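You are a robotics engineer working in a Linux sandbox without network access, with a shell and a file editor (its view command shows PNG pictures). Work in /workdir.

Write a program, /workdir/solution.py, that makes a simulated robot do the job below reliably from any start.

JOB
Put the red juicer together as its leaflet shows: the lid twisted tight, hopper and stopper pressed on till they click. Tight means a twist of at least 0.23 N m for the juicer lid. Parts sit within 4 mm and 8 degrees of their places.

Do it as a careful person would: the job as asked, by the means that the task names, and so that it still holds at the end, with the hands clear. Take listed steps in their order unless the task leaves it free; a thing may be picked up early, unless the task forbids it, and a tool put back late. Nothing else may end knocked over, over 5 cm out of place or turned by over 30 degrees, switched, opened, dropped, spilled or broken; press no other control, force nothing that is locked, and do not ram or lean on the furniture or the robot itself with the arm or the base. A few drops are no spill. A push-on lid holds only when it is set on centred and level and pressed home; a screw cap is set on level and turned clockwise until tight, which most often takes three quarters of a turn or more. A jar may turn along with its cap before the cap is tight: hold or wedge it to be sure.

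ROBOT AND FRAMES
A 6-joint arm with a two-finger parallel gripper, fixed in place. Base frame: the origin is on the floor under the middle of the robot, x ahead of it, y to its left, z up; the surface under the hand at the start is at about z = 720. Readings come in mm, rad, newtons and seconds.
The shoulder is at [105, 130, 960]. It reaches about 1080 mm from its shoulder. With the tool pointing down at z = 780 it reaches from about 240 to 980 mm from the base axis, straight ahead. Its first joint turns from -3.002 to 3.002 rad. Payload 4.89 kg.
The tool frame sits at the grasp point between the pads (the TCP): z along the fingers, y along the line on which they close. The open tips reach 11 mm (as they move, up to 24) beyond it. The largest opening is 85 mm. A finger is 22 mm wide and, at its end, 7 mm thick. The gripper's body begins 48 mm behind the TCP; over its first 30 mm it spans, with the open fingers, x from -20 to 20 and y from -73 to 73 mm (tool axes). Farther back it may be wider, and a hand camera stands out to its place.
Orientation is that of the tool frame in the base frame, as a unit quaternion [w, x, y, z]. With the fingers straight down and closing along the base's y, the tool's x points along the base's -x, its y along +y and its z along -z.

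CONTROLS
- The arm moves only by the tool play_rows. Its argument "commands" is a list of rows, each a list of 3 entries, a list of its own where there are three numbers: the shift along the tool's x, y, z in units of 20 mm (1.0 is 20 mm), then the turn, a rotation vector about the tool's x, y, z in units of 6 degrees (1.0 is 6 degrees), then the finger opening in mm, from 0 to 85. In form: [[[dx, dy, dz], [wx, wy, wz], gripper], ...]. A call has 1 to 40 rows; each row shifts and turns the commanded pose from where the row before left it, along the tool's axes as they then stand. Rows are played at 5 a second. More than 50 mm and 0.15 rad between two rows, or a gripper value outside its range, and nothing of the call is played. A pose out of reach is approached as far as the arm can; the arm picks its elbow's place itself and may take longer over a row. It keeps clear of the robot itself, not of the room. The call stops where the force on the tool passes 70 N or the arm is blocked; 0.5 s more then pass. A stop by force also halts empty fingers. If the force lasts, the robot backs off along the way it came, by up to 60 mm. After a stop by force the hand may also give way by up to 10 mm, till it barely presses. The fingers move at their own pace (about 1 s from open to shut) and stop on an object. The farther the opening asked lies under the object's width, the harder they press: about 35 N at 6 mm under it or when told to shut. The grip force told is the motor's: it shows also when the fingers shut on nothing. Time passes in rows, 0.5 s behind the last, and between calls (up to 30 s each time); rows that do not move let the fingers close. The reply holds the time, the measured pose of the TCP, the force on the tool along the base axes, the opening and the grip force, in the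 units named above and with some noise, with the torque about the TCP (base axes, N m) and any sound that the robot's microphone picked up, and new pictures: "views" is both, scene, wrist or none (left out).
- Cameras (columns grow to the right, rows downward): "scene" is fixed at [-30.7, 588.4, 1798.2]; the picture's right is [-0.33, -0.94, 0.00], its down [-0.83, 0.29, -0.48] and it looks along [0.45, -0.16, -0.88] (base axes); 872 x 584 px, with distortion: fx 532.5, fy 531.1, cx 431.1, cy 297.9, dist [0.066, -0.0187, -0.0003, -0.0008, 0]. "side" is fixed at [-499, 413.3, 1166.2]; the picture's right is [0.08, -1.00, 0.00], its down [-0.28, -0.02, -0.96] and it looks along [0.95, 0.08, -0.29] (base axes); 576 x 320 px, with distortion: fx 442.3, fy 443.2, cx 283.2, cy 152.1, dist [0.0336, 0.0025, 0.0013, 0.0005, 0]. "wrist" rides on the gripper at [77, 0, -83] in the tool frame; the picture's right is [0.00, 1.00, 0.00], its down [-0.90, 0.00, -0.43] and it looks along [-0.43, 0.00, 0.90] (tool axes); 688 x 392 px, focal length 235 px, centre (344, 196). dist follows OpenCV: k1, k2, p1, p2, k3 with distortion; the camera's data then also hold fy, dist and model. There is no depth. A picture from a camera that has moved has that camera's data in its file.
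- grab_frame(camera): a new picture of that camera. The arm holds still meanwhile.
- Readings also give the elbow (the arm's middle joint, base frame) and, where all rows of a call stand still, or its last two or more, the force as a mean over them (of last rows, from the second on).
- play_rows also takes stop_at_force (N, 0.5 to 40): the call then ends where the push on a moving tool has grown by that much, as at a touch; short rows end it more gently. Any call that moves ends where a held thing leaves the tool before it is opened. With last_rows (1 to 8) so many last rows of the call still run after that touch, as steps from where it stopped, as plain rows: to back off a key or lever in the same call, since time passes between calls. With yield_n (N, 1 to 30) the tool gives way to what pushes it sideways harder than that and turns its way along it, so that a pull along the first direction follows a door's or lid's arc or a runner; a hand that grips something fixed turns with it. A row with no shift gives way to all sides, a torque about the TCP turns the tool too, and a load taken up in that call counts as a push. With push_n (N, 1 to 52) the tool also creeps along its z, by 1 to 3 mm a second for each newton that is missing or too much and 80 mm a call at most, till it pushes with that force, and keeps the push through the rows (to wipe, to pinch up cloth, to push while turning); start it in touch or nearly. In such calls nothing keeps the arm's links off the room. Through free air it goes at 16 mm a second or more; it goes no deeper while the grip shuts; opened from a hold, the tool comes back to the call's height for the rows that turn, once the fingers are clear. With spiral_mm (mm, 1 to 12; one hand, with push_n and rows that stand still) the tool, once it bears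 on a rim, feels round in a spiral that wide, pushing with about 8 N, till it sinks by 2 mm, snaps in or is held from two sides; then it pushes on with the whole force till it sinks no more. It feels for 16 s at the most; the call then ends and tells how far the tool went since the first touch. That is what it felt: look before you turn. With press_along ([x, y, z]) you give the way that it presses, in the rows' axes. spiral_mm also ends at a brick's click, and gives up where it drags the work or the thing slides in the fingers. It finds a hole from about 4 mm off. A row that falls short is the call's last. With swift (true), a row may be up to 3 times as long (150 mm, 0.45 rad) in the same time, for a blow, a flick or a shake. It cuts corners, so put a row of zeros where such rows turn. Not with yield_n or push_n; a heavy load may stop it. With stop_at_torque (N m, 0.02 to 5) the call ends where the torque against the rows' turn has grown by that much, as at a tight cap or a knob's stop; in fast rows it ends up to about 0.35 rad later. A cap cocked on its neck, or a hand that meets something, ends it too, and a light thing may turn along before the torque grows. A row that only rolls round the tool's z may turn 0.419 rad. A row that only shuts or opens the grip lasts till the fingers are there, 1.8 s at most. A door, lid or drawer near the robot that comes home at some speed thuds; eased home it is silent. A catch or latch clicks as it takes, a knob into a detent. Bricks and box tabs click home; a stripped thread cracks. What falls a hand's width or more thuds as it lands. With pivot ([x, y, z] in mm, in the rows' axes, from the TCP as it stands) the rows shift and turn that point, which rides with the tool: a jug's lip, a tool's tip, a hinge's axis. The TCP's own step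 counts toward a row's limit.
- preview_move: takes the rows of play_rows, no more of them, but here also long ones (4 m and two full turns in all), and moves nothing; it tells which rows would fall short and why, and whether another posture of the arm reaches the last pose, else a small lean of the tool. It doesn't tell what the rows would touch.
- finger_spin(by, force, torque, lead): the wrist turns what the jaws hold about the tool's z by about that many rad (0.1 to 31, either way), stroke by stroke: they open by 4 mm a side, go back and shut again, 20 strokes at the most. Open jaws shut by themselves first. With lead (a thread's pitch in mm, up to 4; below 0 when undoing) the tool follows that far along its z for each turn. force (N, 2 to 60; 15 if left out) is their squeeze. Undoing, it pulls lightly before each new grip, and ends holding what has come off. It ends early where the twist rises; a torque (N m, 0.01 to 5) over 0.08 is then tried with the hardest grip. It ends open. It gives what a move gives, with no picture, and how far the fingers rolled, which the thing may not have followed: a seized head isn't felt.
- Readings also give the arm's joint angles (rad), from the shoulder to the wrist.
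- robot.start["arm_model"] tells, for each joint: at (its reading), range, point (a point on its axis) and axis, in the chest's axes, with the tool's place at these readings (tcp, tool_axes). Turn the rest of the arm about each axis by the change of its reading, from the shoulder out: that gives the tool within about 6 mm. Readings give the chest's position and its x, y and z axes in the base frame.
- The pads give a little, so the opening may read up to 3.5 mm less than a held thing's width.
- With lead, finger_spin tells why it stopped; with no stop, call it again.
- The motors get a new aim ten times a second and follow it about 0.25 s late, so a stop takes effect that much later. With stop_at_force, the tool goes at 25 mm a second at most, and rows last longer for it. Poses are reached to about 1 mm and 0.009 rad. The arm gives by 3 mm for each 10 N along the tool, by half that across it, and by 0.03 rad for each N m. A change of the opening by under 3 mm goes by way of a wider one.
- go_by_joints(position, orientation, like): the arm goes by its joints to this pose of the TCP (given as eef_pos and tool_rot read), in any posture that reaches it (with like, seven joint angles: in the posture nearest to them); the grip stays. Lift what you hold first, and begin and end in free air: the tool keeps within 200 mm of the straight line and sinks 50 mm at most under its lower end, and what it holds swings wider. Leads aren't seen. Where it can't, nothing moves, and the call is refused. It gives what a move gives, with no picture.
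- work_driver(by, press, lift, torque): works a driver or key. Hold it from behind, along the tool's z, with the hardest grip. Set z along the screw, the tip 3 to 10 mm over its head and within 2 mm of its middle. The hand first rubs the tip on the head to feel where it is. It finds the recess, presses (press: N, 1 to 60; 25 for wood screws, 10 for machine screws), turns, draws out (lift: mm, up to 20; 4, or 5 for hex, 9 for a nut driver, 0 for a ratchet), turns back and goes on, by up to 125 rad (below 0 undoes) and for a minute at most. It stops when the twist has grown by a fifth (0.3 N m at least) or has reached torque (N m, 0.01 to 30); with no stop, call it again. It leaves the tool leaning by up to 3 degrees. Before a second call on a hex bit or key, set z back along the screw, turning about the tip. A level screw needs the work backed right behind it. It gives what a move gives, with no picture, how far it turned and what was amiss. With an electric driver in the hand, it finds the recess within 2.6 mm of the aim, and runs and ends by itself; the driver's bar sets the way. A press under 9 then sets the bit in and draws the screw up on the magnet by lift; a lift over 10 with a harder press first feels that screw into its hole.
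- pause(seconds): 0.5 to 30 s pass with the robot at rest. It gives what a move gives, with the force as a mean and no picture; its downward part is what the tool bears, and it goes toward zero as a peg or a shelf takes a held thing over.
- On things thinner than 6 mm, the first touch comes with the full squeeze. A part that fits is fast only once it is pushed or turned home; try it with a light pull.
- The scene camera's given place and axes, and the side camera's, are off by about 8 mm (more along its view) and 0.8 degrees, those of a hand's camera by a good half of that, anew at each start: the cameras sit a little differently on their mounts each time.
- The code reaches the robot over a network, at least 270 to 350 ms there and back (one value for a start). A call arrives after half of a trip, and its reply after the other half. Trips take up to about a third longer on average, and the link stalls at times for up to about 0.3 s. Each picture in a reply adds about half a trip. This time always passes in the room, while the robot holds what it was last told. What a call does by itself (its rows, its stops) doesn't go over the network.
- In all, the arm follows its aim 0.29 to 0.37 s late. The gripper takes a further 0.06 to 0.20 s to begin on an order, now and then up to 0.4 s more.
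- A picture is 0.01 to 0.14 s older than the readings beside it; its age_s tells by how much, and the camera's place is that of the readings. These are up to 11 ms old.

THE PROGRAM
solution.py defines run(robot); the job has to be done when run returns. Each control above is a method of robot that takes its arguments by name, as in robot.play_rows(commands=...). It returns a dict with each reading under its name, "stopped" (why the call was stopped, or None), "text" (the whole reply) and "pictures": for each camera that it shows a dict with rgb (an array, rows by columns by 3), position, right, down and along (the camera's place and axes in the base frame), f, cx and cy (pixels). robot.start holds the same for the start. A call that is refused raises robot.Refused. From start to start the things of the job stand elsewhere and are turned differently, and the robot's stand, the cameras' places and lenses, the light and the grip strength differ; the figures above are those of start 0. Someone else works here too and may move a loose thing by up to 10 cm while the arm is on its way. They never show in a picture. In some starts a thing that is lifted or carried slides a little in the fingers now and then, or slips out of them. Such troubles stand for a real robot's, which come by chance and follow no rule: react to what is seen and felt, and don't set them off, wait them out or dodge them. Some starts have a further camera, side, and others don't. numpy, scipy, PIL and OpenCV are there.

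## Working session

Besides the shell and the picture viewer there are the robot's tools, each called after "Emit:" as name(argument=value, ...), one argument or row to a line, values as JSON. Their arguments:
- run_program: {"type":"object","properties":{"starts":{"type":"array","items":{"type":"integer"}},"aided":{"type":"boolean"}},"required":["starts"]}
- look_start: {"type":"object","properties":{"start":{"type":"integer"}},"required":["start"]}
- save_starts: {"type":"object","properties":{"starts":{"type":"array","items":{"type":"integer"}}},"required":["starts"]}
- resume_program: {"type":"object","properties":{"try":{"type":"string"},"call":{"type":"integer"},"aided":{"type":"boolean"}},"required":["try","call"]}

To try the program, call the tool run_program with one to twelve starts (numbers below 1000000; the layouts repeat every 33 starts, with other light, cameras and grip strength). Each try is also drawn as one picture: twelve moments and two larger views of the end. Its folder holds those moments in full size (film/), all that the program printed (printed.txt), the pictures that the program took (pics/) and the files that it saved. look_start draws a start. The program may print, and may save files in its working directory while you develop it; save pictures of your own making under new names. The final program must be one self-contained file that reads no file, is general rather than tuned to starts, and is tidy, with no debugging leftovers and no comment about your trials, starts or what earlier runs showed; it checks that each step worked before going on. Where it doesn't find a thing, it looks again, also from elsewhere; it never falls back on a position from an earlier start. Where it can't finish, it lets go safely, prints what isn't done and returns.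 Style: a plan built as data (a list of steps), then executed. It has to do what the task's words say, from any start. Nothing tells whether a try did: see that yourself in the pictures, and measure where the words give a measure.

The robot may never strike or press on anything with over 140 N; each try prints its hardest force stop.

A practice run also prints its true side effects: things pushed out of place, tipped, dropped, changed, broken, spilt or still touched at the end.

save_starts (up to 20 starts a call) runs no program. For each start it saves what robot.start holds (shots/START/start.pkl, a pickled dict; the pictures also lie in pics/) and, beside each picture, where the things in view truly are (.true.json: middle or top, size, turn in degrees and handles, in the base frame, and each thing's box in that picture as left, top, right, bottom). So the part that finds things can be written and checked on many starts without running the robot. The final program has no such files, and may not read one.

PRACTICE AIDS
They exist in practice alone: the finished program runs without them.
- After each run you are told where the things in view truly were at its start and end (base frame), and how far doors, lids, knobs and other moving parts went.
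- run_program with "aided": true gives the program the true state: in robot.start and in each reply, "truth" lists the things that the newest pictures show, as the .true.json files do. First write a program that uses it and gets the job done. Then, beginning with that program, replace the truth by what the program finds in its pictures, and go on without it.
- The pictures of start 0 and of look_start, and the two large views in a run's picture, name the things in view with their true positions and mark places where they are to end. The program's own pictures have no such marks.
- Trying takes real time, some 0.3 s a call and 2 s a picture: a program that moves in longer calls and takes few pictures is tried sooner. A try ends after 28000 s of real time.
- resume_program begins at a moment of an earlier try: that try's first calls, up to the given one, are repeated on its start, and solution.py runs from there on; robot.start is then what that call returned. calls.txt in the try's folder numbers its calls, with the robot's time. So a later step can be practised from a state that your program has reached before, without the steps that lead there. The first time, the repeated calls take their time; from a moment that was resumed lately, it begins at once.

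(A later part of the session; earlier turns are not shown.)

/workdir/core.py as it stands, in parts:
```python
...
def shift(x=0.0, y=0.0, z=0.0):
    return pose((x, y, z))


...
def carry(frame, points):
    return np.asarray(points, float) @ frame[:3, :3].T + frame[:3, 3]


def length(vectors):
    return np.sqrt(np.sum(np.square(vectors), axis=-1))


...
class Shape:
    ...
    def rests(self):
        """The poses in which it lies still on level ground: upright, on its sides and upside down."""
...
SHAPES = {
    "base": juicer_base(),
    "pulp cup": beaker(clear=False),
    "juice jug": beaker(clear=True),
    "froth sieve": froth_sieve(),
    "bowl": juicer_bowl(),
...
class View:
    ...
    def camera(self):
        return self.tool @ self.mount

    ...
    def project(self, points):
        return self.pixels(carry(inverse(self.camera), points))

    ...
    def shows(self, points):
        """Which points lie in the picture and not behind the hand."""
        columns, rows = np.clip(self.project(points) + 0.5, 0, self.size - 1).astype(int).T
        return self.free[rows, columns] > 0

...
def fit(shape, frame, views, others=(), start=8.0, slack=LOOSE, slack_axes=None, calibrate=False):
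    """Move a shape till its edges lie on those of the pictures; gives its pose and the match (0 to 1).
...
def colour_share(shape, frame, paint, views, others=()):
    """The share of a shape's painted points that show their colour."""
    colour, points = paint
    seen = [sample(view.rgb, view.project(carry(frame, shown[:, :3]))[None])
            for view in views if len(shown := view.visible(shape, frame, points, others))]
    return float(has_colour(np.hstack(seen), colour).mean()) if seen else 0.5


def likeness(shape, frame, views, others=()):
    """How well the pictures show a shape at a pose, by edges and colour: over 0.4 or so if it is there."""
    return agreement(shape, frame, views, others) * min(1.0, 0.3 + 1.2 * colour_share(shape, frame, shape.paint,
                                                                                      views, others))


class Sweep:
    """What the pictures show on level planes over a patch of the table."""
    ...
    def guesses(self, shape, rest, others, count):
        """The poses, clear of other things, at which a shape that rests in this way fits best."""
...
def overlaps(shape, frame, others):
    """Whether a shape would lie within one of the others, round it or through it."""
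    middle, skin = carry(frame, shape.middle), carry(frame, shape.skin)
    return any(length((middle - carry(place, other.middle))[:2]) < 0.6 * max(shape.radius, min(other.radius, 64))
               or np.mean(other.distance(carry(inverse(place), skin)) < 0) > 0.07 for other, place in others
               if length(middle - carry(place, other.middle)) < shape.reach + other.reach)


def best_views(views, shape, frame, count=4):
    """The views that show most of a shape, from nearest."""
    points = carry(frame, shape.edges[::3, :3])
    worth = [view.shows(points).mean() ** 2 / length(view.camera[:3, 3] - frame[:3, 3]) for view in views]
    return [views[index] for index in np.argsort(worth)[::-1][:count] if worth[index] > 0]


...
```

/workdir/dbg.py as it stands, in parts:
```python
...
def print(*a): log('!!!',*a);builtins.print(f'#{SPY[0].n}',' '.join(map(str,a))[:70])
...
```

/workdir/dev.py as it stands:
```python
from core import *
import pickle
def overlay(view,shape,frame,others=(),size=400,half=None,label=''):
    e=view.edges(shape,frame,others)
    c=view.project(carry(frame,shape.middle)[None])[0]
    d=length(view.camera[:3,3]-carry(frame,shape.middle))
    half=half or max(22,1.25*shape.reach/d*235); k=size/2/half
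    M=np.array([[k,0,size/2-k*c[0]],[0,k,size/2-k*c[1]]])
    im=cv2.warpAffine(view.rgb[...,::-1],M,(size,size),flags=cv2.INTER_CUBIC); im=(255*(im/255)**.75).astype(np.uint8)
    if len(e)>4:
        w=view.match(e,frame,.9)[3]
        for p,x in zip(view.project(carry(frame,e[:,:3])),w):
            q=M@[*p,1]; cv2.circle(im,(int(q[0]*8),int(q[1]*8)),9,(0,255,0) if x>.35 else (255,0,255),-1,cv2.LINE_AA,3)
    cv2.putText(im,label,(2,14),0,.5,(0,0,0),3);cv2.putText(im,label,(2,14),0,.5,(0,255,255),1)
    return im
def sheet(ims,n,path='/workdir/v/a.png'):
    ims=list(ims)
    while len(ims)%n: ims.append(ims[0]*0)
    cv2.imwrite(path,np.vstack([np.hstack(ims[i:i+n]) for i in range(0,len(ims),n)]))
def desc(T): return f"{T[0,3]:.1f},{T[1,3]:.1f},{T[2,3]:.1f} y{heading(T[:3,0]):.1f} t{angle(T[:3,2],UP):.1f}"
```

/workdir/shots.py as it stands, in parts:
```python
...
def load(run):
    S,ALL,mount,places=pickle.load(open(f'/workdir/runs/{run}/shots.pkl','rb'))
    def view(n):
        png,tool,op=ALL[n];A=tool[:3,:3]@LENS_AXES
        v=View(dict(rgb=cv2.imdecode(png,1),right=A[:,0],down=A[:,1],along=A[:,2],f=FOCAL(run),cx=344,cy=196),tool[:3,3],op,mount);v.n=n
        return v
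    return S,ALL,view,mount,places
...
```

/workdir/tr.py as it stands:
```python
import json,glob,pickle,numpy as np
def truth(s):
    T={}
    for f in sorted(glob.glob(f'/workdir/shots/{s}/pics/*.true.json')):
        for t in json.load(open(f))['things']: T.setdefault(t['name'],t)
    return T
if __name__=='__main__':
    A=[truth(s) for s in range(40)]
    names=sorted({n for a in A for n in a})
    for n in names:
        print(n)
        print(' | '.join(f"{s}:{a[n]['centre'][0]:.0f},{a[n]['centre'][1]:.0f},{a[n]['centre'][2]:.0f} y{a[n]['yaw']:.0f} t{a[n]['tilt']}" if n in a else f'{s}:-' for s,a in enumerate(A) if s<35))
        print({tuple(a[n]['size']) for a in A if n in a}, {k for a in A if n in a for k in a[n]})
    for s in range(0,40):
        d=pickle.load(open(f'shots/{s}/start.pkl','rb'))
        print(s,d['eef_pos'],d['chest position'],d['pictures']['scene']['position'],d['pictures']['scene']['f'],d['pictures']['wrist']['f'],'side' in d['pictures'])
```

```bash
cd /workdir; cat src/f_grips.py src/g_eyes.py
```

```text
# ---------------------------------------------------------------- grips

@dataclass
class Grip:
    """A way to hold a part, which can be repeated every `every` degrees round the part's axis."""

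    frame: np.ndarray   # the tool's pose on the part
    width: float        # of the part between the pads
    opening: float      # of the fingers as they come
    release: float      # and as they go
    cost: float
    every: int = 15


def grips(point, width, bite, pitches=(0, 15, 30, 45, 60, 75, 90), facing=np.eye(4), play=9.0, release=10.0,
          cost=0.0, every=15):
    """Grips with the pads `bite` mm past a point. They close along y and point down, or are turned by `facing`."""
    level = shift(*point) @ facing @ turn("y", 180)
    flips = (0, 180) if point[0] or point[1] else (0,)
    return [Grip(level @ turn("y", pitch) @ turn("z", flip) @ shift(z=bite - tip_reach(width)), width,
                 width + 2 * play, width + release, cost + 0.12 * abs(pitch), every)
            for pitch in sorted({*pitches, *(-p for p in pitches)}) for flip in flips]


def box_grips(height, bite, wall):
    """Grips across a box of 84 by 58 mm, and pinches of its short and long walls."""
    return (grips((0, 0, height), 58, bite, play=10, every=180)
            + grips((42 - wall / 2, 0, height), wall, bite, facing=turn("z", 90), cost=4, every=180)
            + grips((0, 29 - wall / 2, height), wall, bite, cost=4, every=180))


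APPROACH = 48.0                           # from how far back the fingers come
FROM_FOOT = (75, 90, 105, 120, 135, 150)  # pitches for a part that has to be turned over first
GRIPS = {
    "pulp cup": box_grips(77, 11, 2.5) + grips((0, 0, 16), 58, 11, FROM_FOOT, play=10, cost=6, every=180),
    "juice jug": box_grips(77, 11, 2.5) + grips((0, 0, 16), 58, 11, FROM_FOOT, play=10, cost=6, every=180),
    "froth sieve": box_grips(19, 3.5, 7.5) + grips((0, 0, 5), 50, 4, FROM_FOOT, cost=6, every=180),
    "bowl": grips((0, 57.5, 57), 4, 11) + grips((85, 0, 9), 20, 9, FROM_FOOT, cost=9, every=360),
    "hub seal": grips((0, 0, 9), 37.4, 3.5, (0, 8, 20, 40, 60), play=7, release=2.6),
    "wiper frame": grips((0, 50.9, 49), 6, 3.5),
    "strainer": grips((0, 47.5, 69), 13.5, 4.5) + grips((0, 34.5, 9), 4, 9, FROM_FOOT, cost=6),
    "auger": (grips((0, 0, 60), 26, 7, (0, 10)) + grips((0, 0, 62), 26, 5, (20, 30, 45, 60, 75), cost=1)
              + grips((0, 0, 28), 57, 10, (45, 60, *FROM_FOOT), cost=20)),
    "lid": grips((0, 0, 70), 46, 12) + grips((0, 62.5, 11), 3, 10, FROM_FOOT, cost=9),
    "hopper": (grips((0, 43, 38), 4, 9, (0, 20, 40, 60), facing=turn("x", -45))
               + grips((0, 0, 8), 54, 8, FROM_FOOT, cost=6)),
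    "pusher": grips((0, 0, 76), 26, 10) + grips((0, 0, 34), 36, 9, (45, 60, *FROM_FOOT), cost=12),
    "stopper": (grips((0, 0, 19), 18.6, 5, (0, 12, 24, 36, 48, 60, 75), play=7, release=8)
                + grips((0, 0, 14), 18.6, 5, FROM_FOOT, play=7, cost=6)),
}


@dataclass
class Seat:
    """Where a part is to go."""

    frame: np.ndarray
    entry: float = 0.0   # how far above that it first meets what takes it
    drop: float = 0.0    # how far above that the fingers have to let go
    repeats: int = 0     # every how many degrees the part may be turned there; 0 if at will
    keyed: bool = False  # whether it has to be turned till it finds a hexagonal shaft


class Chooser:
    """Chooses the grip that suits both where a part lies and where it goes."""

    def __init__(self, room, kinematics):
        self.room, self.kinematics = room, kinematics

    def costs(self, tools, hand, name, floor, rise):
        """What speaks against each tool pose and the way to it; infinite where it can't be taken."""
        costs = np.full(len(tools), np.inf)
        backed = tools @ shift(z=-APPROACH)
        margin = np.min([self.kinematics.margin(poses) for poses in (tools, backed, shift(z=rise) @ tools)], axis=0)
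        usable = (margin > 0) & (spread_out(tools, hand)[..., 2].min(axis=1) > floor)
        if usable.any():
            poses = np.concatenate([tools[usable], (tools + backed)[usable] / 2, backed[usable]])
            gaps = self.room.clearance(spread_out(poses, hand), skip=(name,), floor=-np.inf, enough=16).min(axis=1)
            arm = self.room.clearance(self.kinematics.balls(poses), enough=90).min(axis=1) - 64
            gap = np.minimum(gaps, arm).reshape(3, -1).min(axis=0)
            costs[usable] = np.where(gap > 0.8, 24 / np.maximum(gap, 1.5) - 1.5, np.inf)
        roll = np.abs(self.kinematics.roll(tools))
        return costs + 0.2 * np.maximum(35 - margin, 0) + 0.01 * roll + 0.03 * angle(tools[:, :3, 2], -UP)

    def placings(self, name, grip, frames, seat):
        """For each of the tool's poses on a part, the cost of setting it down so, and the drop that this needs."""
        hand = np.vstack([hand_skin(grip.width), hand_skin(grip.release)])
        costs, drops = np.full(len(frames), np.inf), np.zeros(len(frames))
        for drop in seat.drop + np.array([0, 2, 4, 6, 9, 12, 16, 21, 26, 32]):
            left = np.isinf(costs)
            if not left.any() or drop > max(seat.entry - 2, seat.drop):
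                break
            tools = shift(z=drop) @ seat.frame @ frames[left]
            costs[left] = 0.5 * self.costs(tools, hand, name, self.room.board + 1, seat.entry + 16 - drop) + 0.4 * drop
            drops[left] = drop
        return costs, drops

    def turned(self, name, grip, on_part, seat):
        """The seat, turned and with a drop to suit the way that a part is held; None if there is none."""
        if not SHAPES[name].repeats and angle(seat.frame[:3, 2], UP) > 5:  # rolled so that the hand is on top
            seat = replace(seat, frame=seat.frame @ turn("z", heading(-seat.frame[2, :3]) - heading(on_part[:3, 2])))
        yaws = np.arange(0, 360, seat.repeats or 15)
        spins = np.array([inverse(seat.frame) @ about(seat.frame, yaw) for yaw in yaws])
        costs, drops = self.placings(name, grip, spins @ on_part, seat)
        costs += 5 * (seat.frame @ spins)[:, :2, 2] @ unit(seat.frame[:2, 3])  # a lying part's top toward the robot
        best = np.argmin(costs + 0.01 * np.minimum(yaws, 360 - yaws))
        if np.isfinite(costs[best]):
            return costs[best], replace(seat, frame=seat.frame @ spins[best], drop=drops[best])
        return np.inf, None

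    def choose(self, name, seat, avoid=()):
        """The best grip, the tool's pose on the part, and the seat to suit; None if there is none."""
        shape, place = SHAPES[name], self.room.places[name]
        floor = carry(place, shape.skin)[:, 2].min() - 1
        best, lowest = None, np.inf
        for grip in sorted(GRIPS[name], key=lambda grip: grip.cost):
            if grip.cost >= lowest:
                break
            frames = np.array([turn("z", yaw) @ grip.frame for yaw in range(0, 360, grip.every)])
            picks = grip.cost + self.costs(place @ frames, hand_skin(grip.opening), name, floor, 40)
            for tool in avoid:
                picks += 8 * (np.abs(place @ frames - tool)[:, :3, :3].max(axis=(1, 2)) < 0.4)
            for index in np.argsort(picks)[:None if shape.repeats else 1]:
                if picks[index] < lowest:
                    cost, suited = self.turned(name, grip, frames[index], seat)
                    if picks[index] + cost < lowest:
                        best, lowest = (grip, frames[index], suited), picks[index] + cost
        return best


# ---------------------------------------------------------------- looking

SURE = 0.36  # the likeness from which a thing counts as seen


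def levelled(shape, frame):
    """The pose stood exactly upright, about the shape's middle."""
    middle = carry(frame, shape.middle)
    return pose(middle, swing(frame[:3, 2], UP) @ frame[:3, :3]) @ shift(*-shape.middle)


class Eyes:
    """Keeps the room's list of what stands where true, with the hand camera."""

    def __init__(self, pilot):
        self.pilot, self.arm, self.room = pilot, pilot.arm, pilot.room

    def find_base(self):
        """Find the juicer's base, and measure on it how the camera sits on the hand."""
        shape, views = SHAPES["base"], [self.arm.view]
        for azimuth, distance in ((20, 560), (45, 600), (-10, 560), (30, 700), (65, 560), (-35, 560), (5, 700)):
            position = carry(turn("z", azimuth), (distance, 0, self.room.board + 400))
            views.append(self.pilot.travel(self.pilot.kinematics.tool(position, -UP, 0), look=True))
            sweep = Sweep(views, shift(560, 200, self.room.board), (420, 680))
            frame, score = search(shape, sweep, rests=[np.eye(4)], start=12)
            if score > 0.25 and len(views) > 2 and self.calibrate(frame, views):
                return
        raise Trouble("the juicer's base is nowhere to be seen")

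    def calibrate(self, guess, views):
        shape, room = SHAPES["base"], self.room
        outward = unit(np.append(guess[:2, 3], 0))
        yaw = heading(guess[:3, 0]) + 180 * (guess[:3, 1] @ outward < 0)
        room.bench = room.places["base"] = shift(*guess[:2, 3], room.board) @ turn("z", yaw)
        sights = [(0.15, -0.5, 270), (0.05, 0, 330), (0.8, 0, 250), (0.15, 0.5, 270), (-0.4, 0.3, 240)]
        views = views + [self.pilot.look_at(carry(room.bench, (0, 0, 90)), distance,
                                            out * outward + side * np.cross(UP, outward) - UP)
                         for out, side, distance in sights]
        flip = max((np.eye(4), turn("z", 180)),
                   key=lambda turned: colour_share(shape, room.bench @ turned, ("print", LABELS), views[-5:]))
        frame, score = fit(shape, room.bench @ flip, views, (), 14, (30, 30, 0.5, 0.01, 0.01, 10), calibrate=True)
        if score < 0.45:
            self.arm.mount[:], room.bench, room.places = pose(LENS, LENS_AXES), None, {}
            return False
        room.bench, room.places["base"] = frame @ flip, frame
        return True

    def known(self, but=None):
        return [(SHAPES[name], place) for name, place in self.room.places.items() if name != but]

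    def survey(self, names, distance=320, columns=4, rows=2):
        """Look over the whole table for the things named, then closely at each one in doubt."""
        base, views = self.room.bench, []
        for row, behind in enumerate(np.linspace(-170, 110, rows)):
            for along in np.linspace(-430, 430, columns)[::(-1) ** row]:
                views.append(self.pilot.look_at(carry(base, (along, behind, 0)), distance, -UP, above=230))
        sweep = Sweep(views, base @ shift(0, -40, -BOARD / 2), (630, 340))
        doubtful = {}
        for name in names:
            frame, score = search(SHAPES[name], sweep, self.known(), rests=[np.eye(4)])
            if score > 0.45:
                self.room.places[name] = frame
            else:
                doubtful[name] = score
        for name in sorted(doubtful, key=doubtful.get, reverse=True):
            wrong = []
            for _ in range(3):
                frame, _ = search(SHAPES[name], sweep, self.known() + wrong, count=5)
                if frame is None or self.search_round(name, carry(frame, SHAPES[name].middle), 200):
                    break
                wrong.append((SHAPES["stopper"], frame))

    def search_round(self, name, point, distance, views=None):
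        """Search for a thing round a point, in the given views or in new ones; gives whether it was found."""
        if views is None:
            views = [self.pilot.look_at(point, distance, above=130)]
            views.append(self.pilot.look_at(point, distance, unlike=views, above=130))
        sweep = Sweep(views, shift(*point[:2], self.room.board - BOARD / 2), (0.85 * distance, 0.85 * distance))
        frame, score = search(SHAPES[name], sweep, self.known(but=name))
        if score > SURE:
            self.room.places[name] = frame
        return score > SURE

    def measure(self, name, views, start=6.0):
        """Fit a thing anew to these views; gives its likeness. It counts as upright unless they show otherwise."""
        shape, others = SHAPES[name], self.room.others(name)
        frame, score = fit(shape, self.room.places[name], views, others, start)
        if shape.twin:
            flipped = frame @ shift(*shape.middle) @ turn(shape.twin, 180) @ shift(*-shape.middle)
            twin, twin_score = fit(shape, flipped, views, others, start)
            if twin_score + 0.03 * twin[2, 2] > score + 0.03 * frame[2, 2] + 0.01:
                frame, score = twin, twin_score
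        if angle(frame[:3, 2], UP) < 14:
            level, level_score = fit(shape, levelled(shape, frame), views, others, 2, (9, 9, 9, 0.02, 0.02, 9))
            frame = level if level_score > 0.94 * score else frame
        score = likeness(shape, frame, views, others)
        if score > SURE:
            self.room.places[name] = frame
        return score

    def inspect(self, name):
        """Two close views of the place where a thing is thought to be."""
        shape = SHAPES[name]
        middle, self.arm.opening = carry(self.room.places[name], shape.middle), 85.0
        first = self.pilot.look_at(middle, 130 + shape.reach, shows=name)
        return [first, self.pilot.look_at(middle, 130 + shape.reach, unlike=[first], shows=name)]

    def locate(self, name):
        """Find a thing where it was last seen, near there or anywhere; gives close views of it."""
        surveys = [(320, 4, 2), (250, 6, 3)]
        for _ in range(6):
            if name in self.room.places:
                views = self.inspect(name)
                if self.measure(name, views) > SURE:
                    return views
                point = carry(self.room.places.pop(name), SHAPES[name].middle)
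                if self.search_round(name, point, 180, views) or self.search_round(name, point, 300):
                    continue
            if not surveys:
                break
            self.survey([name], *surveys.pop(0))
        raise Trouble(f"the {name} is nowhere to be seen")
```

```bash
cd /workdir; cat src/h_job.py; cat dbg.py; cat shots.py
```

```text
# ---------------------------------------------------------------- handling parts

class Hand:
    """Picks parts up, carries them and sets them down."""

    def __init__(self, eyes, chooser):
        self.eyes, self.chooser = eyes, chooser
        self.pilot, self.arm, self.room = eyes.pilot, eyes.arm, eyes.room
        self.name = self.grip = self.held = None   # what is held, how, and its pose in the tool frame
        self.usual = 0.0                           # how well it has matched in the fingers
        self.failed = []                           # tool poses at which a grip has failed

    def pick(self, name, grip, on_part, views):
        arm, shape = self.arm, SHAPES[name]
        arm.opening = grip.opening
        view = self.pilot.travel(self.room.places[name] @ on_part @ shift(z=-APPROACH), look=True)
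        self.eyes.measure(name, [*views, view], start=2)
        self.expect(name, view)
        target = self.room.places[name] @ on_part
        if arm.follow([arm.toward(target @ shift(z=-9))], stop_at_force=6):
            arm.follow([arm.toward(target)], look=True, stop_at_force=6)
        self.expect(name, arm.view or arm.look())
        if length(arm.tool[:3, 3] - target[:3, 3]) > 4:
            self.failed.append(target)
            raise Trouble(f"the fingers met something on their way to the {name}")
        arm.set_fingers(0, 4)
        if abs(arm.width - grip.width) > 3.2:
            self.failed.append(target)
            arm.set_fingers(grip.opening, 3)
            raise Trouble(f"the fingers missed the {name}")
        self.name, self.grip = name, grip
        self.held = inverse(arm.tool) @ self.room.places.pop(name)
        self.usual = 0.0
        arm.follow([shift(z=10) @ arm.aim, shift(z=35) @ arm.aim], look=True)
        self.remeasure()

    def expect(self, name, view):
        shape, others = SHAPES[name], self.room.others(name)
        place = self.room.places[name]
        if fit(shape, place, [view], others, 2, (0.3,) * 6)[1] < 0.22:
            raise Trouble(f"the {name} is no longer where it was")

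    def holds(self):
        return self.name is not None and self.arm.width > max(self.grip.width - 5, 1.5)

    def remeasure(self):
        """Measure how the part sits in the fingers, where it may have slid."""
        if not self.holds():
            raise Trouble(f"the {self.name} has slipped out")
        shape, tool, views = SHAPES[self.name], self.arm.tool, [self.arm.view]
        others = [(other, place) for other, place in self.eyes.known() if length(place[:2, 3] - tool[:2, 3]) < 200]
        rock = 0.4 if self.grip.width > 15 else 2.0  # pads on both sides of a part keep it parallel
        frame, score = fit(shape, tool @ self.held, views, others, 3, (3, 1, 3, rock, 3, 2), tool[:3, :3])
        if score < max(0.85 * self.usual, 0.4):
            pads = tool @ shift(z=tip_reach(self.arm.width) - 8)
            for sunk in (0, 6, 12):
                for swung in (-24, -12, 0, 12, 24):
                    guess = shift(z=-sunk) @ pads @ turn("y", swung) @ inverse(pads) @ tool @ self.held
                    slid, slid_score = fit(shape, guess, views, others, 6, (6, 2, 6, 2 * rock, 8, 3), tool[:3, :3])
                    if slid_score > score + 0.03:
                        frame, score = slid, slid_score
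        self.usual = max(self.usual, score)
        self.held = inverse(tool) @ frame
        self.pilot.load = carry(self.held, shape.skin)

    def height(self, seat):
        return (self.arm.tool @ self.held)[2, 3] - seat.frame[2, 3]

    def over(self, seat, height):
        return shift(z=height) @ seat.frame @ inverse(self.held)

    def bring(self, seat):
        """Carry the part over its seat; gives the seat as it suits the way the part is then held."""
        for _ in range(4):
            before = self.held
            suited = self.chooser.turned(self.name, self.grip, inverse(self.held), seat)[1]
            if suited is None:
                break
            self.pilot.travel(self.over(suited, seat.entry + 16), look=True)
            self.remeasure()
            if length(carry(before, SHAPES[self.name].skin) - self.pilot.load).max() < 4:
                return suited
            seat = replace(seat, frame=suited.frame)
        raise Trouble(f"the {self.name} sits badly in the fingers")

    def lower(self, seat):
        """Set the part into its seat by touch; where it bears on a rim, feel round for the way in."""
        arm, enough = self.arm, 3.5 + 1.2 * seat.drop
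        for attempt in range(3):
            arm.settle(self.over(seat, seat.entry + 3), self.held[:3, 3])
            end = seat.drop - (4 if seat.drop < 3 else 1)
            free = arm.follow([arm.toward(self.over(seat, end))], look=True, stop_at_force=5)
            self.remeasure()
            if self.height(seat) > enough and not free:
                if attempt or not seat.keyed:
                    arm.push(-UP, 10, spiral_mm=4)
                if seat.keyed:
                    self.find_key(seat, enough)
                arm.look()
                self.remeasure()
            if self.height(seat) < enough:
                if free and seat.drop:
                    arm.settle(self.over(seat, end), self.held[:3, 3], within=1.0)
                return
            arm.follow([shift(z=seat.entry + 8 - self.height(seat)) @ arm.aim], look=True)
            self.remeasure()
        raise Trouble(f"the {self.name} does not go into its place")

    def find_key(self, seat, enough):
        """Turn the part bit by bit under a light push, till it sinks over the flats of the shaft."""
        arm, first = self.arm, self.height(seat)
        ends = np.array([about(arm.tool @ self.held, degrees) @ inverse(self.held) for degrees in (70, -70)])
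        way = 1 - 2 * self.chooser.costs(ends, hand_skin(self.grip.width), self.name, self.room.board, 0).argmin()
        wiggles = [4, -8, 8, -4]
        for _ in range(12):
            if self.height(seat) < enough or not wiggles or not self.holds():
                break
            degrees = way * (wiggles.pop(0) if self.height(seat) < first - 3 else 7)
            arm.push(-UP, 9, [about(arm.aim @ self.held, degrees * min(share, 1)) @ inverse(self.held)
                              for share in np.arange(1, 8) / 3], stop_at_torque=0.25)

    def let_go(self):
        self.room.places[self.name] = self.arm.tool @ self.held
        self.arm.set_fingers(self.grip.release, 3)
        self.forget()
        self.withdraw()

    def forget(self):
        self.name, self.pilot.load = None, np.zeros((0, 3))

    def withdraw(self):
        """Draw the empty fingers back till they can open wide."""
        arm, hand = self.arm, hand_skin(85)
        poses = [arm.aim @ shift(z=-distance) for distance in range(15, 100, 15)]
        poses = [tool for tool in poses if self.pilot.kinematics.margin(tool) > -5] or poses[:1]
        gaps = self.room.clearance(spread_out(np.array(poses), hand), enough=10).min(axis=1)
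        arm.follow([poses[np.argmax(gaps + 0.01 * (np.arange(len(poses)) > 1))]], stop_at_force=12)
        arm.opening = 85.0


# ---------------------------------------------------------------- the job

TWIST = 0.35  # N m; the lid has to take 0.23


@dataclass
class Step:
    part: str
    onto: str
    at: tuple          # where the part's foot ends, in the frame of what takes it
    entry: float       # how far above that the two first meet
    drop: float = 0.0  # how far above that the fingers let go at the least
    finish: str = ""   # "key", "twist" or "press"


PLAN = [
    Step("pulp cup", "base", (-POCKET, 0, 10), entry=4),
    Step("juice jug", "base", (POCKET, 0, 10), entry=4),
    Step("froth sieve", "juice jug", (0, 0, 76), entry=13),
    Step("bowl", "base", (0, 0, 135), entry=40),
    Step("hub seal", "bowl", (0, 0, 5), entry=11, drop=8),
    Step("wiper frame", "bowl", (0, 0, 4.5), entry=64, drop=18),
    Step("strainer", "bowl", (0, 0, 5), entry=63),
    Step("auger", "bowl", (0, 0, 16), entry=64, finish="key"),
    Step("lid", "bowl", (0, 0, 57), entry=12, finish="twist"),
    Step("hopper", "lid", (0, 0, 71.5), entry=14, finish="press"),
    Step("pusher", "hopper", (0, 0, -31), entry=50),
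    Step("stopper", "bowl", (SPOUT_HOLE, 0, 10.5), entry=8, finish="press"),
]


class Fitter:
    """Carries out the steps of the plan."""

    def __init__(self, robot):
        self.arm, self.room = Arm(robot), Room()
        self.pilot = Pilot(self.arm, self.room)
        self.eyes, self.chooser = Eyes(self.pilot), Chooser(self.room, self.arm.kinematics)
        self.hand = Hand(self.eyes, self.chooser)

    def seat(self, step):
        onto = levelled(SHAPES[step.onto], self.room.places[step.onto])
        return Seat(onto @ shift(*step.at), step.entry, step.drop, SHAPES[step.part].repeats, step.finish == "key")

    def prepare(self):
        """Find everything, and bring forward the parts that the growing juicer would shut in."""
        self.eyes.find_base()
        self.eyes.survey([name for name in SHAPES if name != "base"])
        for step in PLAN:
            if step.part not in self.room.places:
                self.eyes.locate(step.part)
        now, shut_in = dict(self.room.places), []
        for step in PLAN:
            seat = self.seat(step)
            if self.room.places[step.part][:2, 3] @ unit(now["base"][:2, 3]) > length(now["base"][:2, 3]) - 100:
                shut_in += [] if self.chooser.choose(step.part, seat) else [step.part]
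            self.room.places[step.part] = seat.frame
        self.room.places = now
        for name in shut_in:
            self.persist(lambda: self.set_aside(name, self.eyes.locate(name)))

    def spare_seats(self, name):
        """Free places on the board before the juicer, with the part upright or else on its side."""
        shape, base = SHAPES[name], self.room.bench
        spots = np.array([carry(base, (along, -195 + shape.radius + behind, 0))
                          for along in range(-400, 401, 20) for behind in (5, 25, 45, 65)])
        gaps = self.room.clearance(spots + 12 * UP, skip=(name,), floor=-np.inf, enough=shape.radius + 80)
        worth = gaps - 0.1 * np.abs(length(spots[:, :2]) - 620)
        chosen = []
        for index in np.argsort(-worth):
            if gaps[index] > shape.radius + 15 and all(length(spots[index] - spot) > 90 for spot in chosen):
                chosen.append(spots[index])
        for rest in sorted(shape.rests()[:-1], key=lambda rest: angle(rest[:3, 2], UP)):
            for spot in chosen[:3]:
                yield Seat(shift(*spot) @ shift(*-carry(rest, shape.middle)[:2]) @ rest, entry=2)

    def set_aside(self, name, views):
        """Stand a part where it can be gripped better."""
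        for seat in self.spare_seats(name):
            if choice := self.chooser.choose(name, seat, self.hand.failed):
                return self.move(name, choice, views, seat)
        raise Trouble(f"the {name} can't be gripped where it lies")

    def move(self, name, choice, views, seat):
        grip, on_part, suited = choice
        self.hand.pick(name, grip, on_part, views)
        self.hand.lower(self.hand.bring(replace(seat, frame=suited.frame)))
        self.hand.let_go()

    def sits(self, step):
        """Whether the part, as last measured, lies in its seat."""
        shape, seat = SHAPES[step.part], self.seat(step)
        error = inverse(seat.frame) @ self.room.places[step.part]
        off = carry(error, shape.middle) - shape.middle
        turned = (heading(error[:3, 0]) + shape.repeats / 2) % shape.repeats - shape.repeats / 2 if shape.repeats else 0
        if step.finish == "press" and self.arm.clicked:
            return length(off) < 7
        return length(off[:2]) < 3.6 and abs(off[2]) < 3.5 and angle(error[:3, 2], UP) < 5 and abs(turned) < 6

    def carry_out(self, step):
        name = step.part
        views = self.eyes.locate(name)
        if not self.sits(step):
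            if name == "stopper":
                self.aim_at_spout()
            for left in (3, 2, 1, 0):
                if choice := self.chooser.choose(name, self.seat(step), self.hand.failed):
                    break
                if not left:
                    raise Trouble(f"no grip on the {name} suits its place")
                self.set_aside(name, views)
                views = self.eyes.locate(name)
            self.arm.clicked = False
            self.move(name, choice, views, self.seat(step))
            self.room.places[name] = self.nearest_seat(step)
            self.eyes.locate(name)
        if step.finish == "press" and not self.arm.clicked:
            self.press(step)
        if not self.sits(step):
            raise Trouble(f"the {name} does not sit in its place")
        if step.finish == "twist":
            self.twist(step)

    def nearest_seat(self, step):
        """The seat's pose, turned as the part was when it was let go."""
        frame = self.seat(step).frame
        return about(frame, heading(self.room.places[step.part][:3, 0]) - heading(frame[:3, 0]))

    def aim_at_spout(self):
        """Measure anew how the bowl is turned, which the lid's twist may have changed."""
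        shape, bowl = SHAPES["bowl"], self.room.places["bowl"]
        hole = carry(bowl, (SPOUT_HOLE, 0, 18))
        views = [self.pilot.look_at(hole, 150, -bowl[:3, :3] @ (0.5, side, 1)) for side in (-0.3, 0.3)]
        spout = replace(shape, edges=shape.edges[shape.edges[:, 0] > 66], flanks=())
        frame, score = fit(spout, bowl, views, self.room.others("bowl"), 5, (2, 2, 1, 0.02, 0.02, 2))
        if score > 0.25:
            self.room.places["bowl"] = frame

    def twist(self, step):
        arm, lid = self.arm, self.room.places[step.part]
        arm.opening = 64.0
        tool = arm.kinematics.tool(carry(lid, (0, 0, 58 + tip_reach(46))), -UP, -60)
        self.pilot.travel(tool @ shift(z=-APPROACH))
        arm.follow([arm.toward(tool @ shift(z=-5))], stop_at_force=6)
        arm.settle(tool, (0, 0, 0), within=0.7)
        tight = any(arm.twist(TWIST)[1] for _ in range(3)) and arm.twist(TWIST)[1]
        self.hand.withdraw()
        self.eyes.locate(step.part)
        if not (tight and self.sits(step)):
            raise Trouble(f"the {step.part} is not tight")

    def press(self, step):
        """Press on a part from above, ever harder, till it clicks."""
        arm, shape, place = self.arm, SHAPES[step.part], self.room.places[step.part]
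        if length(place[:2, 3] - self.seat(step).frame[:2, 3]) > 4 or angle(place[:3, 2], UP) > 8:
            return
        wide = shape.radius > 40
        arm.opening = 85.0 if wide else 0.0
        top = carry(place, (0, 0, shape.height))
        leans = [0] if wide else [12, 24, 36]
        tools = np.array([shift(*top) @ turn("z", yaw) @ turn("y", 180 + lean) @ shift(z=-tip_reach(arm.opening))
                          for lean in leans for yaw in range(0, 360, 15)])
        costs = self.chooser.costs(shift(z=2) @ tools, hand_skin(arm.opening), step.part, self.room.board, 25)
        if np.isinf(costs.min()):
            raise Trouble(f"the {step.part} can't be reached for pressing")
        self.pilot.travel(shift(z=25) @ tools[costs.argmin()])
        arm.follow([arm.toward(shift(z=-4) @ tools[costs.argmin()])], stop_at_force=4)
        for force in (12, 20, 30):
            if not arm.clicked:
                arm.push(-UP, force)
        arm.follow([shift(z=30) @ arm.aim])
        self.hand.withdraw()
        self.eyes.locate(step.part)

    def recover(self):
        """Get the hand empty and clear after a mishap."""
        hand = self.hand
        if hand.holds():
            self.arm.follow([shift(z=10) @ self.arm.aim], look=True)
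            hand.remeasure()
            for seat in self.spare_seats(hand.name):
                if self.chooser.turned(hand.name, hand.grip, inverse(hand.held), seat)[1]:
                    hand.lower(hand.bring(seat))
                    return hand.let_go()
            raise Trouble(f"there is no place to put the {hand.name} down")
        if hand.name:
            name, below = hand.name, (self.arm.tool @ hand.held)[:3, 3] * (1, 1, 0) + self.room.board * UP
            hand.forget()
            hand.withdraw()
            self.eyes.search_round(name, below, 320)
        else:
            hand.withdraw()

    def persist(self, action, tries=5):
        """Do something, and after a mishap tidy up and do it again."""
        for left in range(tries - 1, -1, -1):
            try:
                return action()
            except Trouble as trouble:
                print(trouble)
                for _ in range(3):
                    try:
                        self.recover()
                        break
                    except Trouble as further:
                        print(further)
                if not left or self.hand.name:
                    raise

    def retire(self):
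        """Set down what is still held, and take the hand up and away from the juicer."""
        arm = self.arm
        if self.hand.holds():
            arm.follow([shift(z=self.room.board - arm.aim[2, 3]) @ arm.aim], stop_at_force=4)
            self.hand.let_go()
        self.pilot.travel(arm.kinematics.tool(np.array([450, 0, self.room.board + 380]), -UP, 0))


def run(robot):
    fitter, left = Fitter(robot), list(PLAN)
    try:
        fitter.prepare()
        while left:
            fitter.arm.clicked = False
            fitter.persist(lambda: fitter.carry_out(left[0]))
            left.pop(0)
    except Trouble as trouble:
        print(f"Giving up: {trouble}.")
    try:
        fitter.retire()
    except Trouble as trouble:
        print(f"The hand is not clear: {trouble}.")
    print("Not done: " + ", ".join(step.part for step in left) if left else "The juicer is put together.")
import pickle,time,os,traceback,builtins
LOG=open('log.txt','w');SHOTS=[];VIEWS={};SPY=[None]
def log(*a): builtins.print(*a,file=LOG,flush=True)
def print(*a): log('!!!',*a);builtins.print(f'#{SPY[0].n}',' '.join(map(str,a))[:70])
def desc(T): return 'None' if T is None else f"{T[0,3]:.1f},{T[1,3]:.1f},{T[2,3]:.1f} y{heading(T[:3,0]):.0f} t{angle(T[:3,2],UP):.1f}"
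def rel(A,B):
    D=inverse(A)@B;return f"{np.round(D[:3,3],1).tolist()} r{np.round(Rotation.from_matrix(D[:3,:3]).as_rotvec(degrees=True),1).tolist()}".replace(' ','')
class Spy:
    def __init__(s,robot): s.r=robot;s.Refused=robot.Refused;s.start=robot.start;s.n=0
    def __getattr__(s,k):
        def f(**a):
            r=getattr(s.r,k)(**a);s.n+=1
            extra=[l.split('; the comm')[0].replace('the force on the tool changed by as much as was asked','FORCE') for l in r['text'].split('\n') if l.split(':')[0] not in ('t','eef_pos','tool_rot','wrist_force','torque','gripper_width','grasp_force','joint angles','elbow','chest position','chest axes',"joints allow a turn about the tool's z of",'mean force') and 'pics/' not in l and l.strip()]
            o=' '.join(f'{x[:4]}{y}' for x,y in a.items() if x not in('commands','views','press_along'))
            log(f"  #{s.n} {k[:4]}{len(a.get('commands',[]))}{'P' if r['pictures'] else ''} {o} "+f"{r.get('eef_pos')}F{r.get('wrist_force')}{'T'+str(r['torque']) if length(np.array(r['torque']))>.12 else ''}".replace(' ','')+f" w{r.get('gripper_width')}",*extra)
            return r
        return f
def shot(tag,views,name,frame,room):
    for v in views:
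        if id(v) not in VIEWS: VIEWS[id(v)]=(v,)
        SHOTS.append((f'{tag}#{v.n}',v.n,name,frame.copy(),[(k,p.copy()) for k,p in room.places.items() if k!=name]))
def wrap(cls,name,after=None,before=None):
    old=getattr(cls,name)
    def f(self,*a,**k):
        if before: before(self,*a,**k)
        r=old(self,*a,**k)
        if after: after(self,r,*a,**k)
        return r
    setattr(cls,name,f)
ALL={}
def _v(s,r,*a,**k):
    s.n=SPY[0].n;ALL[s.n]=(cv2.imencode('.png',s.rgb)[1],s.tool,s.opening)
wrap(View,'__init__',_v)
def shot(tag,views,name,frame,room):
    for v in views: SHOTS.append((tag,v.n,name,frame.copy(),[(k,p.copy()) for k,p in room.places.items() if k!=name]))
def _m(s,r,name,views,start=6): name in s.room.places and log('measure',name,desc(s.room.places[name]),round(r,2));shot('m',views[-2 if len(views)==2 else -1:],name,s.room.places[name],s.room)
wrap(Eyes,'measure',_m)
wrap(Eyes,'calibrate',lambda s,r,f,v:log('calibrate',r,desc(f),desc(s.room.places.get('base')),rel(pose(LENS,LENS_AXES),s.arm.mount)))
wrap(Eyes,'survey',lambda s,r,names,*a:log('survey',a,'; '.join(f'{n} {desc(s.room.places.get(n))}' for n in names)))
wrap(Eyes,'search_round',lambda s,r,name,p,d,v=None:log('search_round',name,np.round(p),d,r,desc(s.room.places.get(name))))
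def _r(s,r): log('inhand',rel(inverse(s.on_part),s.held),'at',desc(s.arm.tool@s.held),round(agreement(SHAPES[s.name],s.arm.tool@s.held,[s.arm.view],s.eyes.known()),2));shot('hand',[s.arm.view],s.name,s.arm.tool@s.held,s.room)
wrap(Hand,'remeasure',_r)
def _p(s,name,grip,on_part,views): s.on_part=on_part;log('pick',name,f'w{grip.width} pitch{angle(on_part[:3,2],-UP):.0f} roll{s.arm.kinematics.roll(s.room.places[name]@on_part):.0f}')
wrap(Hand,'pick',None,_p)
wrap(Hand,'expect',None,lambda s,name,v:shot('exp',[v],name,s.room.places[name],s.room))
wrap(Hand,'lower',lambda s,r,seat:log('lowered',rel(seat.frame,s.arm.tool@s.held)),lambda s,seat:log('lower',desc(seat.frame),'drop',seat.drop))
wrap(Fitter,'carry_out',None,lambda s,st:log('=====',st.part))
wrap(Fitter,'set_aside',None,lambda s,n,v:print('aside',n))
wrap(Fitter,'aim_at_spout',lambda s,r:log('spout',desc(s.room.places['bowl']),heading(s.room.places['bowl'][:3,0])))
def _s(s,r,st):
    S=SHAPES[st.part];e=inverse(s.seat(st).frame)@s.room.places[st.part];o=carry(e,S.middle)-S.middle
    if length(o)<40: log('SITS',st.part,r,np.round(o,1),'tilt',round(float(angle(e[:3,2],UP)),1),'yaw',round(heading(e[:3,0]),1),'click',s.arm.clicked)
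wrap(Fitter,'sits',_s)
FIT=[None]
wrap(Fitter,'__init__',lambda s,r,robot:FIT.__setitem__(0,s))
_run=run
def run(robot):
    SPY[0]=Spy(robot)
    try: _run(SPY[0])
    except BaseException: log(traceback.format_exc());builtins.print('CRASH',traceback.format_exc()[-300:])
    pickle.dump((SHOTS,ALL,FIT[0].arm.mount,FIT[0].room.places),open('shots.pkl','wb'))
"""shots.py run 'name[:tag],...' size cols [from to]"""
from dev import *
import sys
def load(run):
    S,ALL,mount,places=pickle.load(open(f'/workdir/runs/{run}/shots.pkl','rb'))
    def view(n):
        png,tool,op=ALL[n];A=tool[:3,:3]@LENS_AXES
        v=View(dict(rgb=cv2.imdecode(png,1),right=A[:,0],down=A[:,1],along=A[:,2],f=FOCAL(run),cx=344,cy=196),tool[:3,3],op,mount);v.n=n
        return v
    return S,ALL,view,mount,places
def FOCAL(run):
    import glob,json
    return json.load(open(sorted(glob.glob(f'/workdir/runs/{run}/pics/*wrist.json'))[0]))['f']
if __name__=='__main__':
    S,ALL,view,mount,places=load(sys.argv[1]);ims=[]
    lo,hi=map(int,sys.argv[5:7]) if len(sys.argv)>5 else (0,9999)
    for tag,n,name,F,others in S:
        if lo<=n<=hi and any(k=='all' or k==name or k==f'{name}:{tag}' for k in sys.argv[2].split(',')):
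            ims.append(overlay(view(n),SHAPES[name],F,[(SHAPES[k],p) for k,p in others],size=int(sys.argv[3]),label=f'{name} {tag}{n}'))
    sheet(ims,int(sys.argv[4]))
```

```bash
cd /workdir; cat dev.py; cat t9.py; ls runs/014_start20 runs/014_start20/pics | head -30; grep -v '^  #' runs/014_start20/log.txt | cut -c1-600
```

```text
from core import *
import pickle
def overlay(view,shape,frame,others=(),size=400,half=None,label=''):
    e=view.edges(shape,frame,others)
    c=view.project(carry(frame,shape.middle)[None])[0]
    d=length(view.camera[:3,3]-carry(frame,shape.middle))
    half=half or max(22,1.25*shape.reach/d*235); k=size/2/half
    M=np.array([[k,0,size/2-k*c[0]],[0,k,size/2-k*c[1]]])
    im=cv2.warpAffine(view.rgb[...,::-1],M,(size,size),flags=cv2.INTER_CUBIC); im=(255*(im/255)**.75).astype(np.uint8)
    if len(e)>4:
        w=view.match(e,frame,.9)[3]
        for p,x in zip(view.project(carry(frame,e[:,:3])),w):
            q=M@[*p,1]; cv2.circle(im,(int(q[0]*8),int(q[1]*8)),9,(0,255,0) if x>.35 else (255,0,255),-1,cv2.LINE_AA,3)
    cv2.putText(im,label,(2,14),0,.5,(0,0,0),3);cv2.putText(im,label,(2,14),0,.5,(0,255,255),1)
    return im
def sheet(ims,n,path='/workdir/v/a.png'):
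    ims=list(ims)
    while len(ims)%n: ims.append(ims[0]*0)
    cv2.imwrite(path,np.vstack([np.hstack(ims[i:i+n]) for i in range(0,len(ims),n)]))
def desc(T): return f"{T[0,3]:.1f},{T[1,3]:.1f},{T[2,3]:.1f} y{heading(T[:3,0]):.1f} t{angle(T[:3,2],UP):.1f}"
import shots,sys,time
from dev import *
for run in ('012_start11','012_start23'):
    S,ALL,view,mount,places=shots.load(run)
    class R: start=pickle.load(open(f'shots/{run[9:]}/start.pkl','rb'))
    f=Fitter(R);f.room.places=dict(places);f.room.bench=places['base']
    for sp in f.spare_seats('pusher'):
        if c:=f.chooser.choose('pusher',sp): break
    print(run,c and (c[0].width,angle(c[1][:3,2],-UP),desc(c[2].frame),c[2].drop))
runs/014_start20:
calls.txt
film
film.png
log.txt
pics
printed.txt
shots.pkl
solution.py

runs/014_start20/pics:
000_scene.json
000_scene.png
000_side.json
000_side.png
000_wrist.json
000_wrist.png
001_wrist.json
001_wrist.png
002_wrist.json
002_wrist.png
004_wrist.json
004_wrist.png
006_wrist.json
006_wrist.png
007_wrist.json
007_wrist.png
009_wrist.json
009_wrist.png
010_wrist.json
calibrate True 680.0,500.0,723.2 y135 t0.5 677.0,507.6,728.0 y-45 t0.0 [1.8,0.9,-2.9]r[-0.1,0.6,0.0]
search_round pusher [329. 475. 741.] 200 False None
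search_round pusher [329. 475. 741.] 200 False None
search_round pusher [329. 475. 741.] 200 False None
survey () pulp cup 880.5,506.4,725.8 y94 t8.3; juice jug 877.5,249.2,728.5 y-42 t0.3; froth sieve 750.5,241.5,728.3 y-46 t1.6; bowl 503.9,773.3,728.3 y-45 t0.3; hub seal 615.6,254.4,720.4 y-45 t0.3; wiper frame 297.4,720.4,727.4 y-45 t0.4; strainer 938.1,115.7,727.4 y-40 t1.1; auger 434.9,466.8,728.2 y-39 t0.7; lid 415.3,635.0,727.9 y-43 t0.6; hopper 946.9,387.8,727.3 y-45 t0.5; pusher None; packing ring 652.4,341.8,728.6 y-45 t2.5; stopper 728.0,592.4,727.3 y-45 t2.6
search_round pusher [330. 475. 740.] 200 False None
search_round pusher [330. 475. 740.] 200 False None
search_round pusher [330. 475. 740.] 200 False None
survey (320, 4, 2) pusher None
search_round pusher [329. 476. 743.] 200 False None
search_round pusher [329. 476. 743.] 200 False None
search_round pusher [329. 476. 743.] 200 False None
survey (250, 6, 3) pusher None
!!! Giving up: the pusher is nowhere to be seen.
!!! Not done: pulp cup, juice jug, froth sieve, bowl, hub seal, wiper frame, strainer, auger, lid, hopper, pusher, stopper
```

```bash
cd /workdir; cat > t12.py <<'EOF'
import shots,sys
from dev import *
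run='014_start20'
S,ALL,view,mount,places=shots.load(run)
print(sorted(ALL))
P=np.array([329,476,741.])
ims=[]
for n in sorted(ALL):
    v=view(n)
    d=length(v.camera[:3,3]-P)
    if d<260 and v.shows(P[None])[0]:
        c=v.project(P[None])[0];half=70;size=330;k=size/2/half
        M=np.array([[k,0,size/2-k*c[0]],[0,k,size/2-k*c[1]]])
        im=cv2.warpAffine(v.rgb[...,::-1],M,(size,size),flags=cv2.INTER_CUBIC)
        cv2.putText(im,str(n),(2,14),0,.5,(0,0,255),1);ims.append(im)
sheet(ims[:8],4)
EOF
python3 t12.py; python3 tr.py 20 | grep -i pusher
```

```text
[0, 1, 2, 3, 4, 5, 6, 7, 8, 9, 10, 11, 12, 13, 14, 15, 16, 17, 18, 19, 20, 21, 22, 23, 24, 25, 26, 27, 28, 29, 30, 31, 32, 33, 34, 35, 36, 37, 38, 39, 40, 41, 42, 43, 44, 45, 46, 47, 48, 49, 50, 51, 52, 53, 54, 55, 56, 57, 58, 59]
food pusher
```

View /workdir/v/a.png

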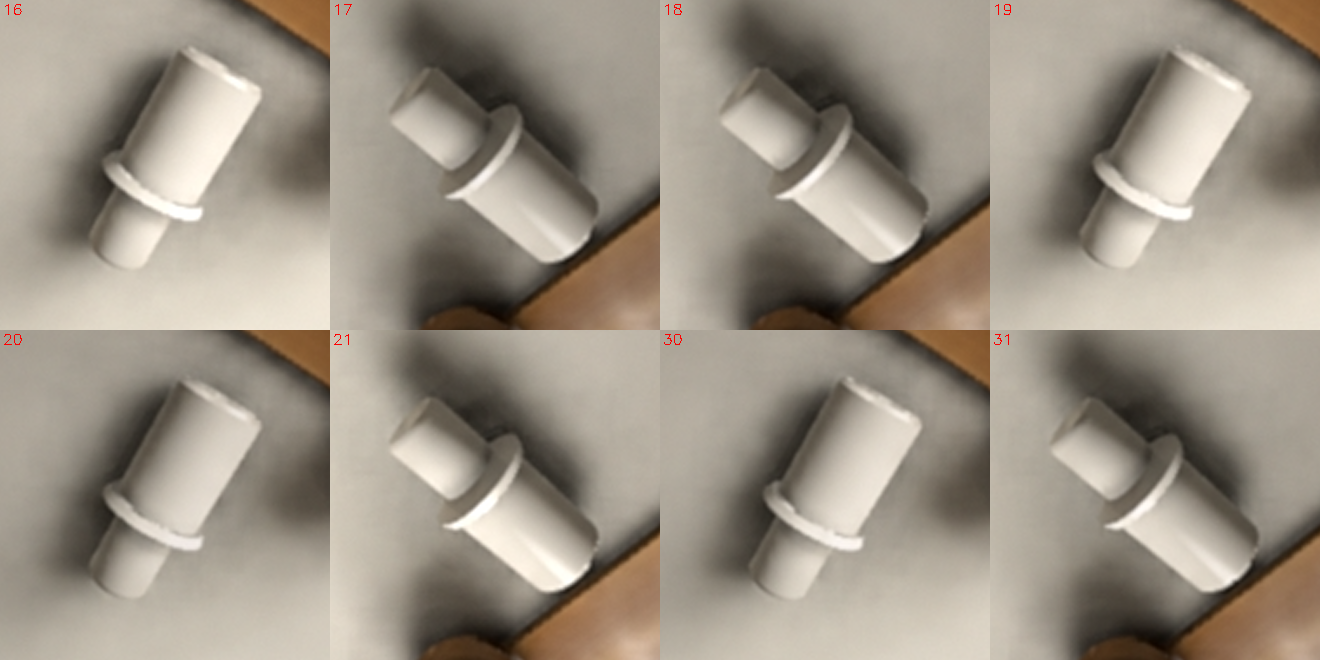

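```bash
cd /workdir; cat > t12.py <<'EOF'
import shots,sys
from dev import *
run='014_start20'
S,ALL,view,mount,places=shots.load(run)
P=np.array([329,476,741.])
views=[view(16),view(17)]
sh=SHAPES['pusher']
sweep=Sweep(views,shift(*P[:2],724),(170,170))
known=[(SHAPES[k],p) for k,p in places.items()]
ims=[]
for rest in sh.rests():
    print('rest',desc(rest))
    for g in sweep.guesses(sh,rest,known,3):
        vs=best_views(views,sh,g)
        px=7*vs[0].focal/length(vs[0].camera[:3,3]-g[:3,3])
        F,sc=fit(sh,g,vs,known,px,slack=(9,9,6,12,12,15))
        print('  ',desc(g),'->',desc(F),round(sc,2),round(colour_share(sh,F,sh.paint,vs,known),2),round(likeness(sh,F,vs,known),2),overlaps(sh,F,known),np.round(carry(F,sh.middle)))
        if length(carry(F,sh.middle)-P)<20: ims+=[overlay(v,sh,F,known,330) for v in vs]
sheet(ims,4)
EOF
python3 t12.py
```

```text
rest 0.0,0.0,0.0 y0.0 t0.0
   365.0,588.0,724.0 y0.0 t0.0 -> 359.9,580.5,721.3 y-0.3 t6.9 0.07 0.76 0.07 False [364. 584. 765.]
   293.0,460.0,724.0 y0.0 t0.0 -> 295.4,460.7,721.2 y0.0 t2.9 0.15 0.89 0.15 False [293. 460. 765.]
   325.0,486.0,724.0 y0.0 t0.0 -> 324.6,487.6,724.5 y-0.0 t2.3 0.15 0.9 0.15 False [326. 487. 768.]
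rest 0.0,0.0,17.8 y0.0 t85.1
   354.5,511.8,741.8 y-144.0 t85.1 -> 359.6,505.5,738.1 y-146.6 t84.1 0.18 0.69 0.18 False [321. 484. 743.]
   243.5,430.2,741.8 y36.0 t85.1 -> 241.7,427.6,758.0 y-142.2 t105.0 0.11 0.9 0.11 False [276. 453. 747.]
   324.5,535.8,741.8 y-144.0 t85.1 -> 333.4,532.3,744.7 y-141.9 t87.9 0.08 0.94 0.08 False [296. 508. 746.]
rest 0.0,0.0,88.0 y180.0 t180.0
   281.0,462.0,812.0 y180.0 t180.0 -> 280.8,462.8,813.4 y-179.6 t175.0 0.07 0.93 0.07 False [284. 461. 770.]
   385.0,462.0,812.0 y180.0 t180.0 -> 381.7,467.5,815.9 y-177.9 t176.9 0.18 0.54 0.17 False [382. 465. 772.]
   301.0,462.0,812.0 y180.0 t180.0 -> 299.7,462.4,810.1 y-179.8 t175.9 0.16 0.8 0.16 False [302. 465. 766.]
```

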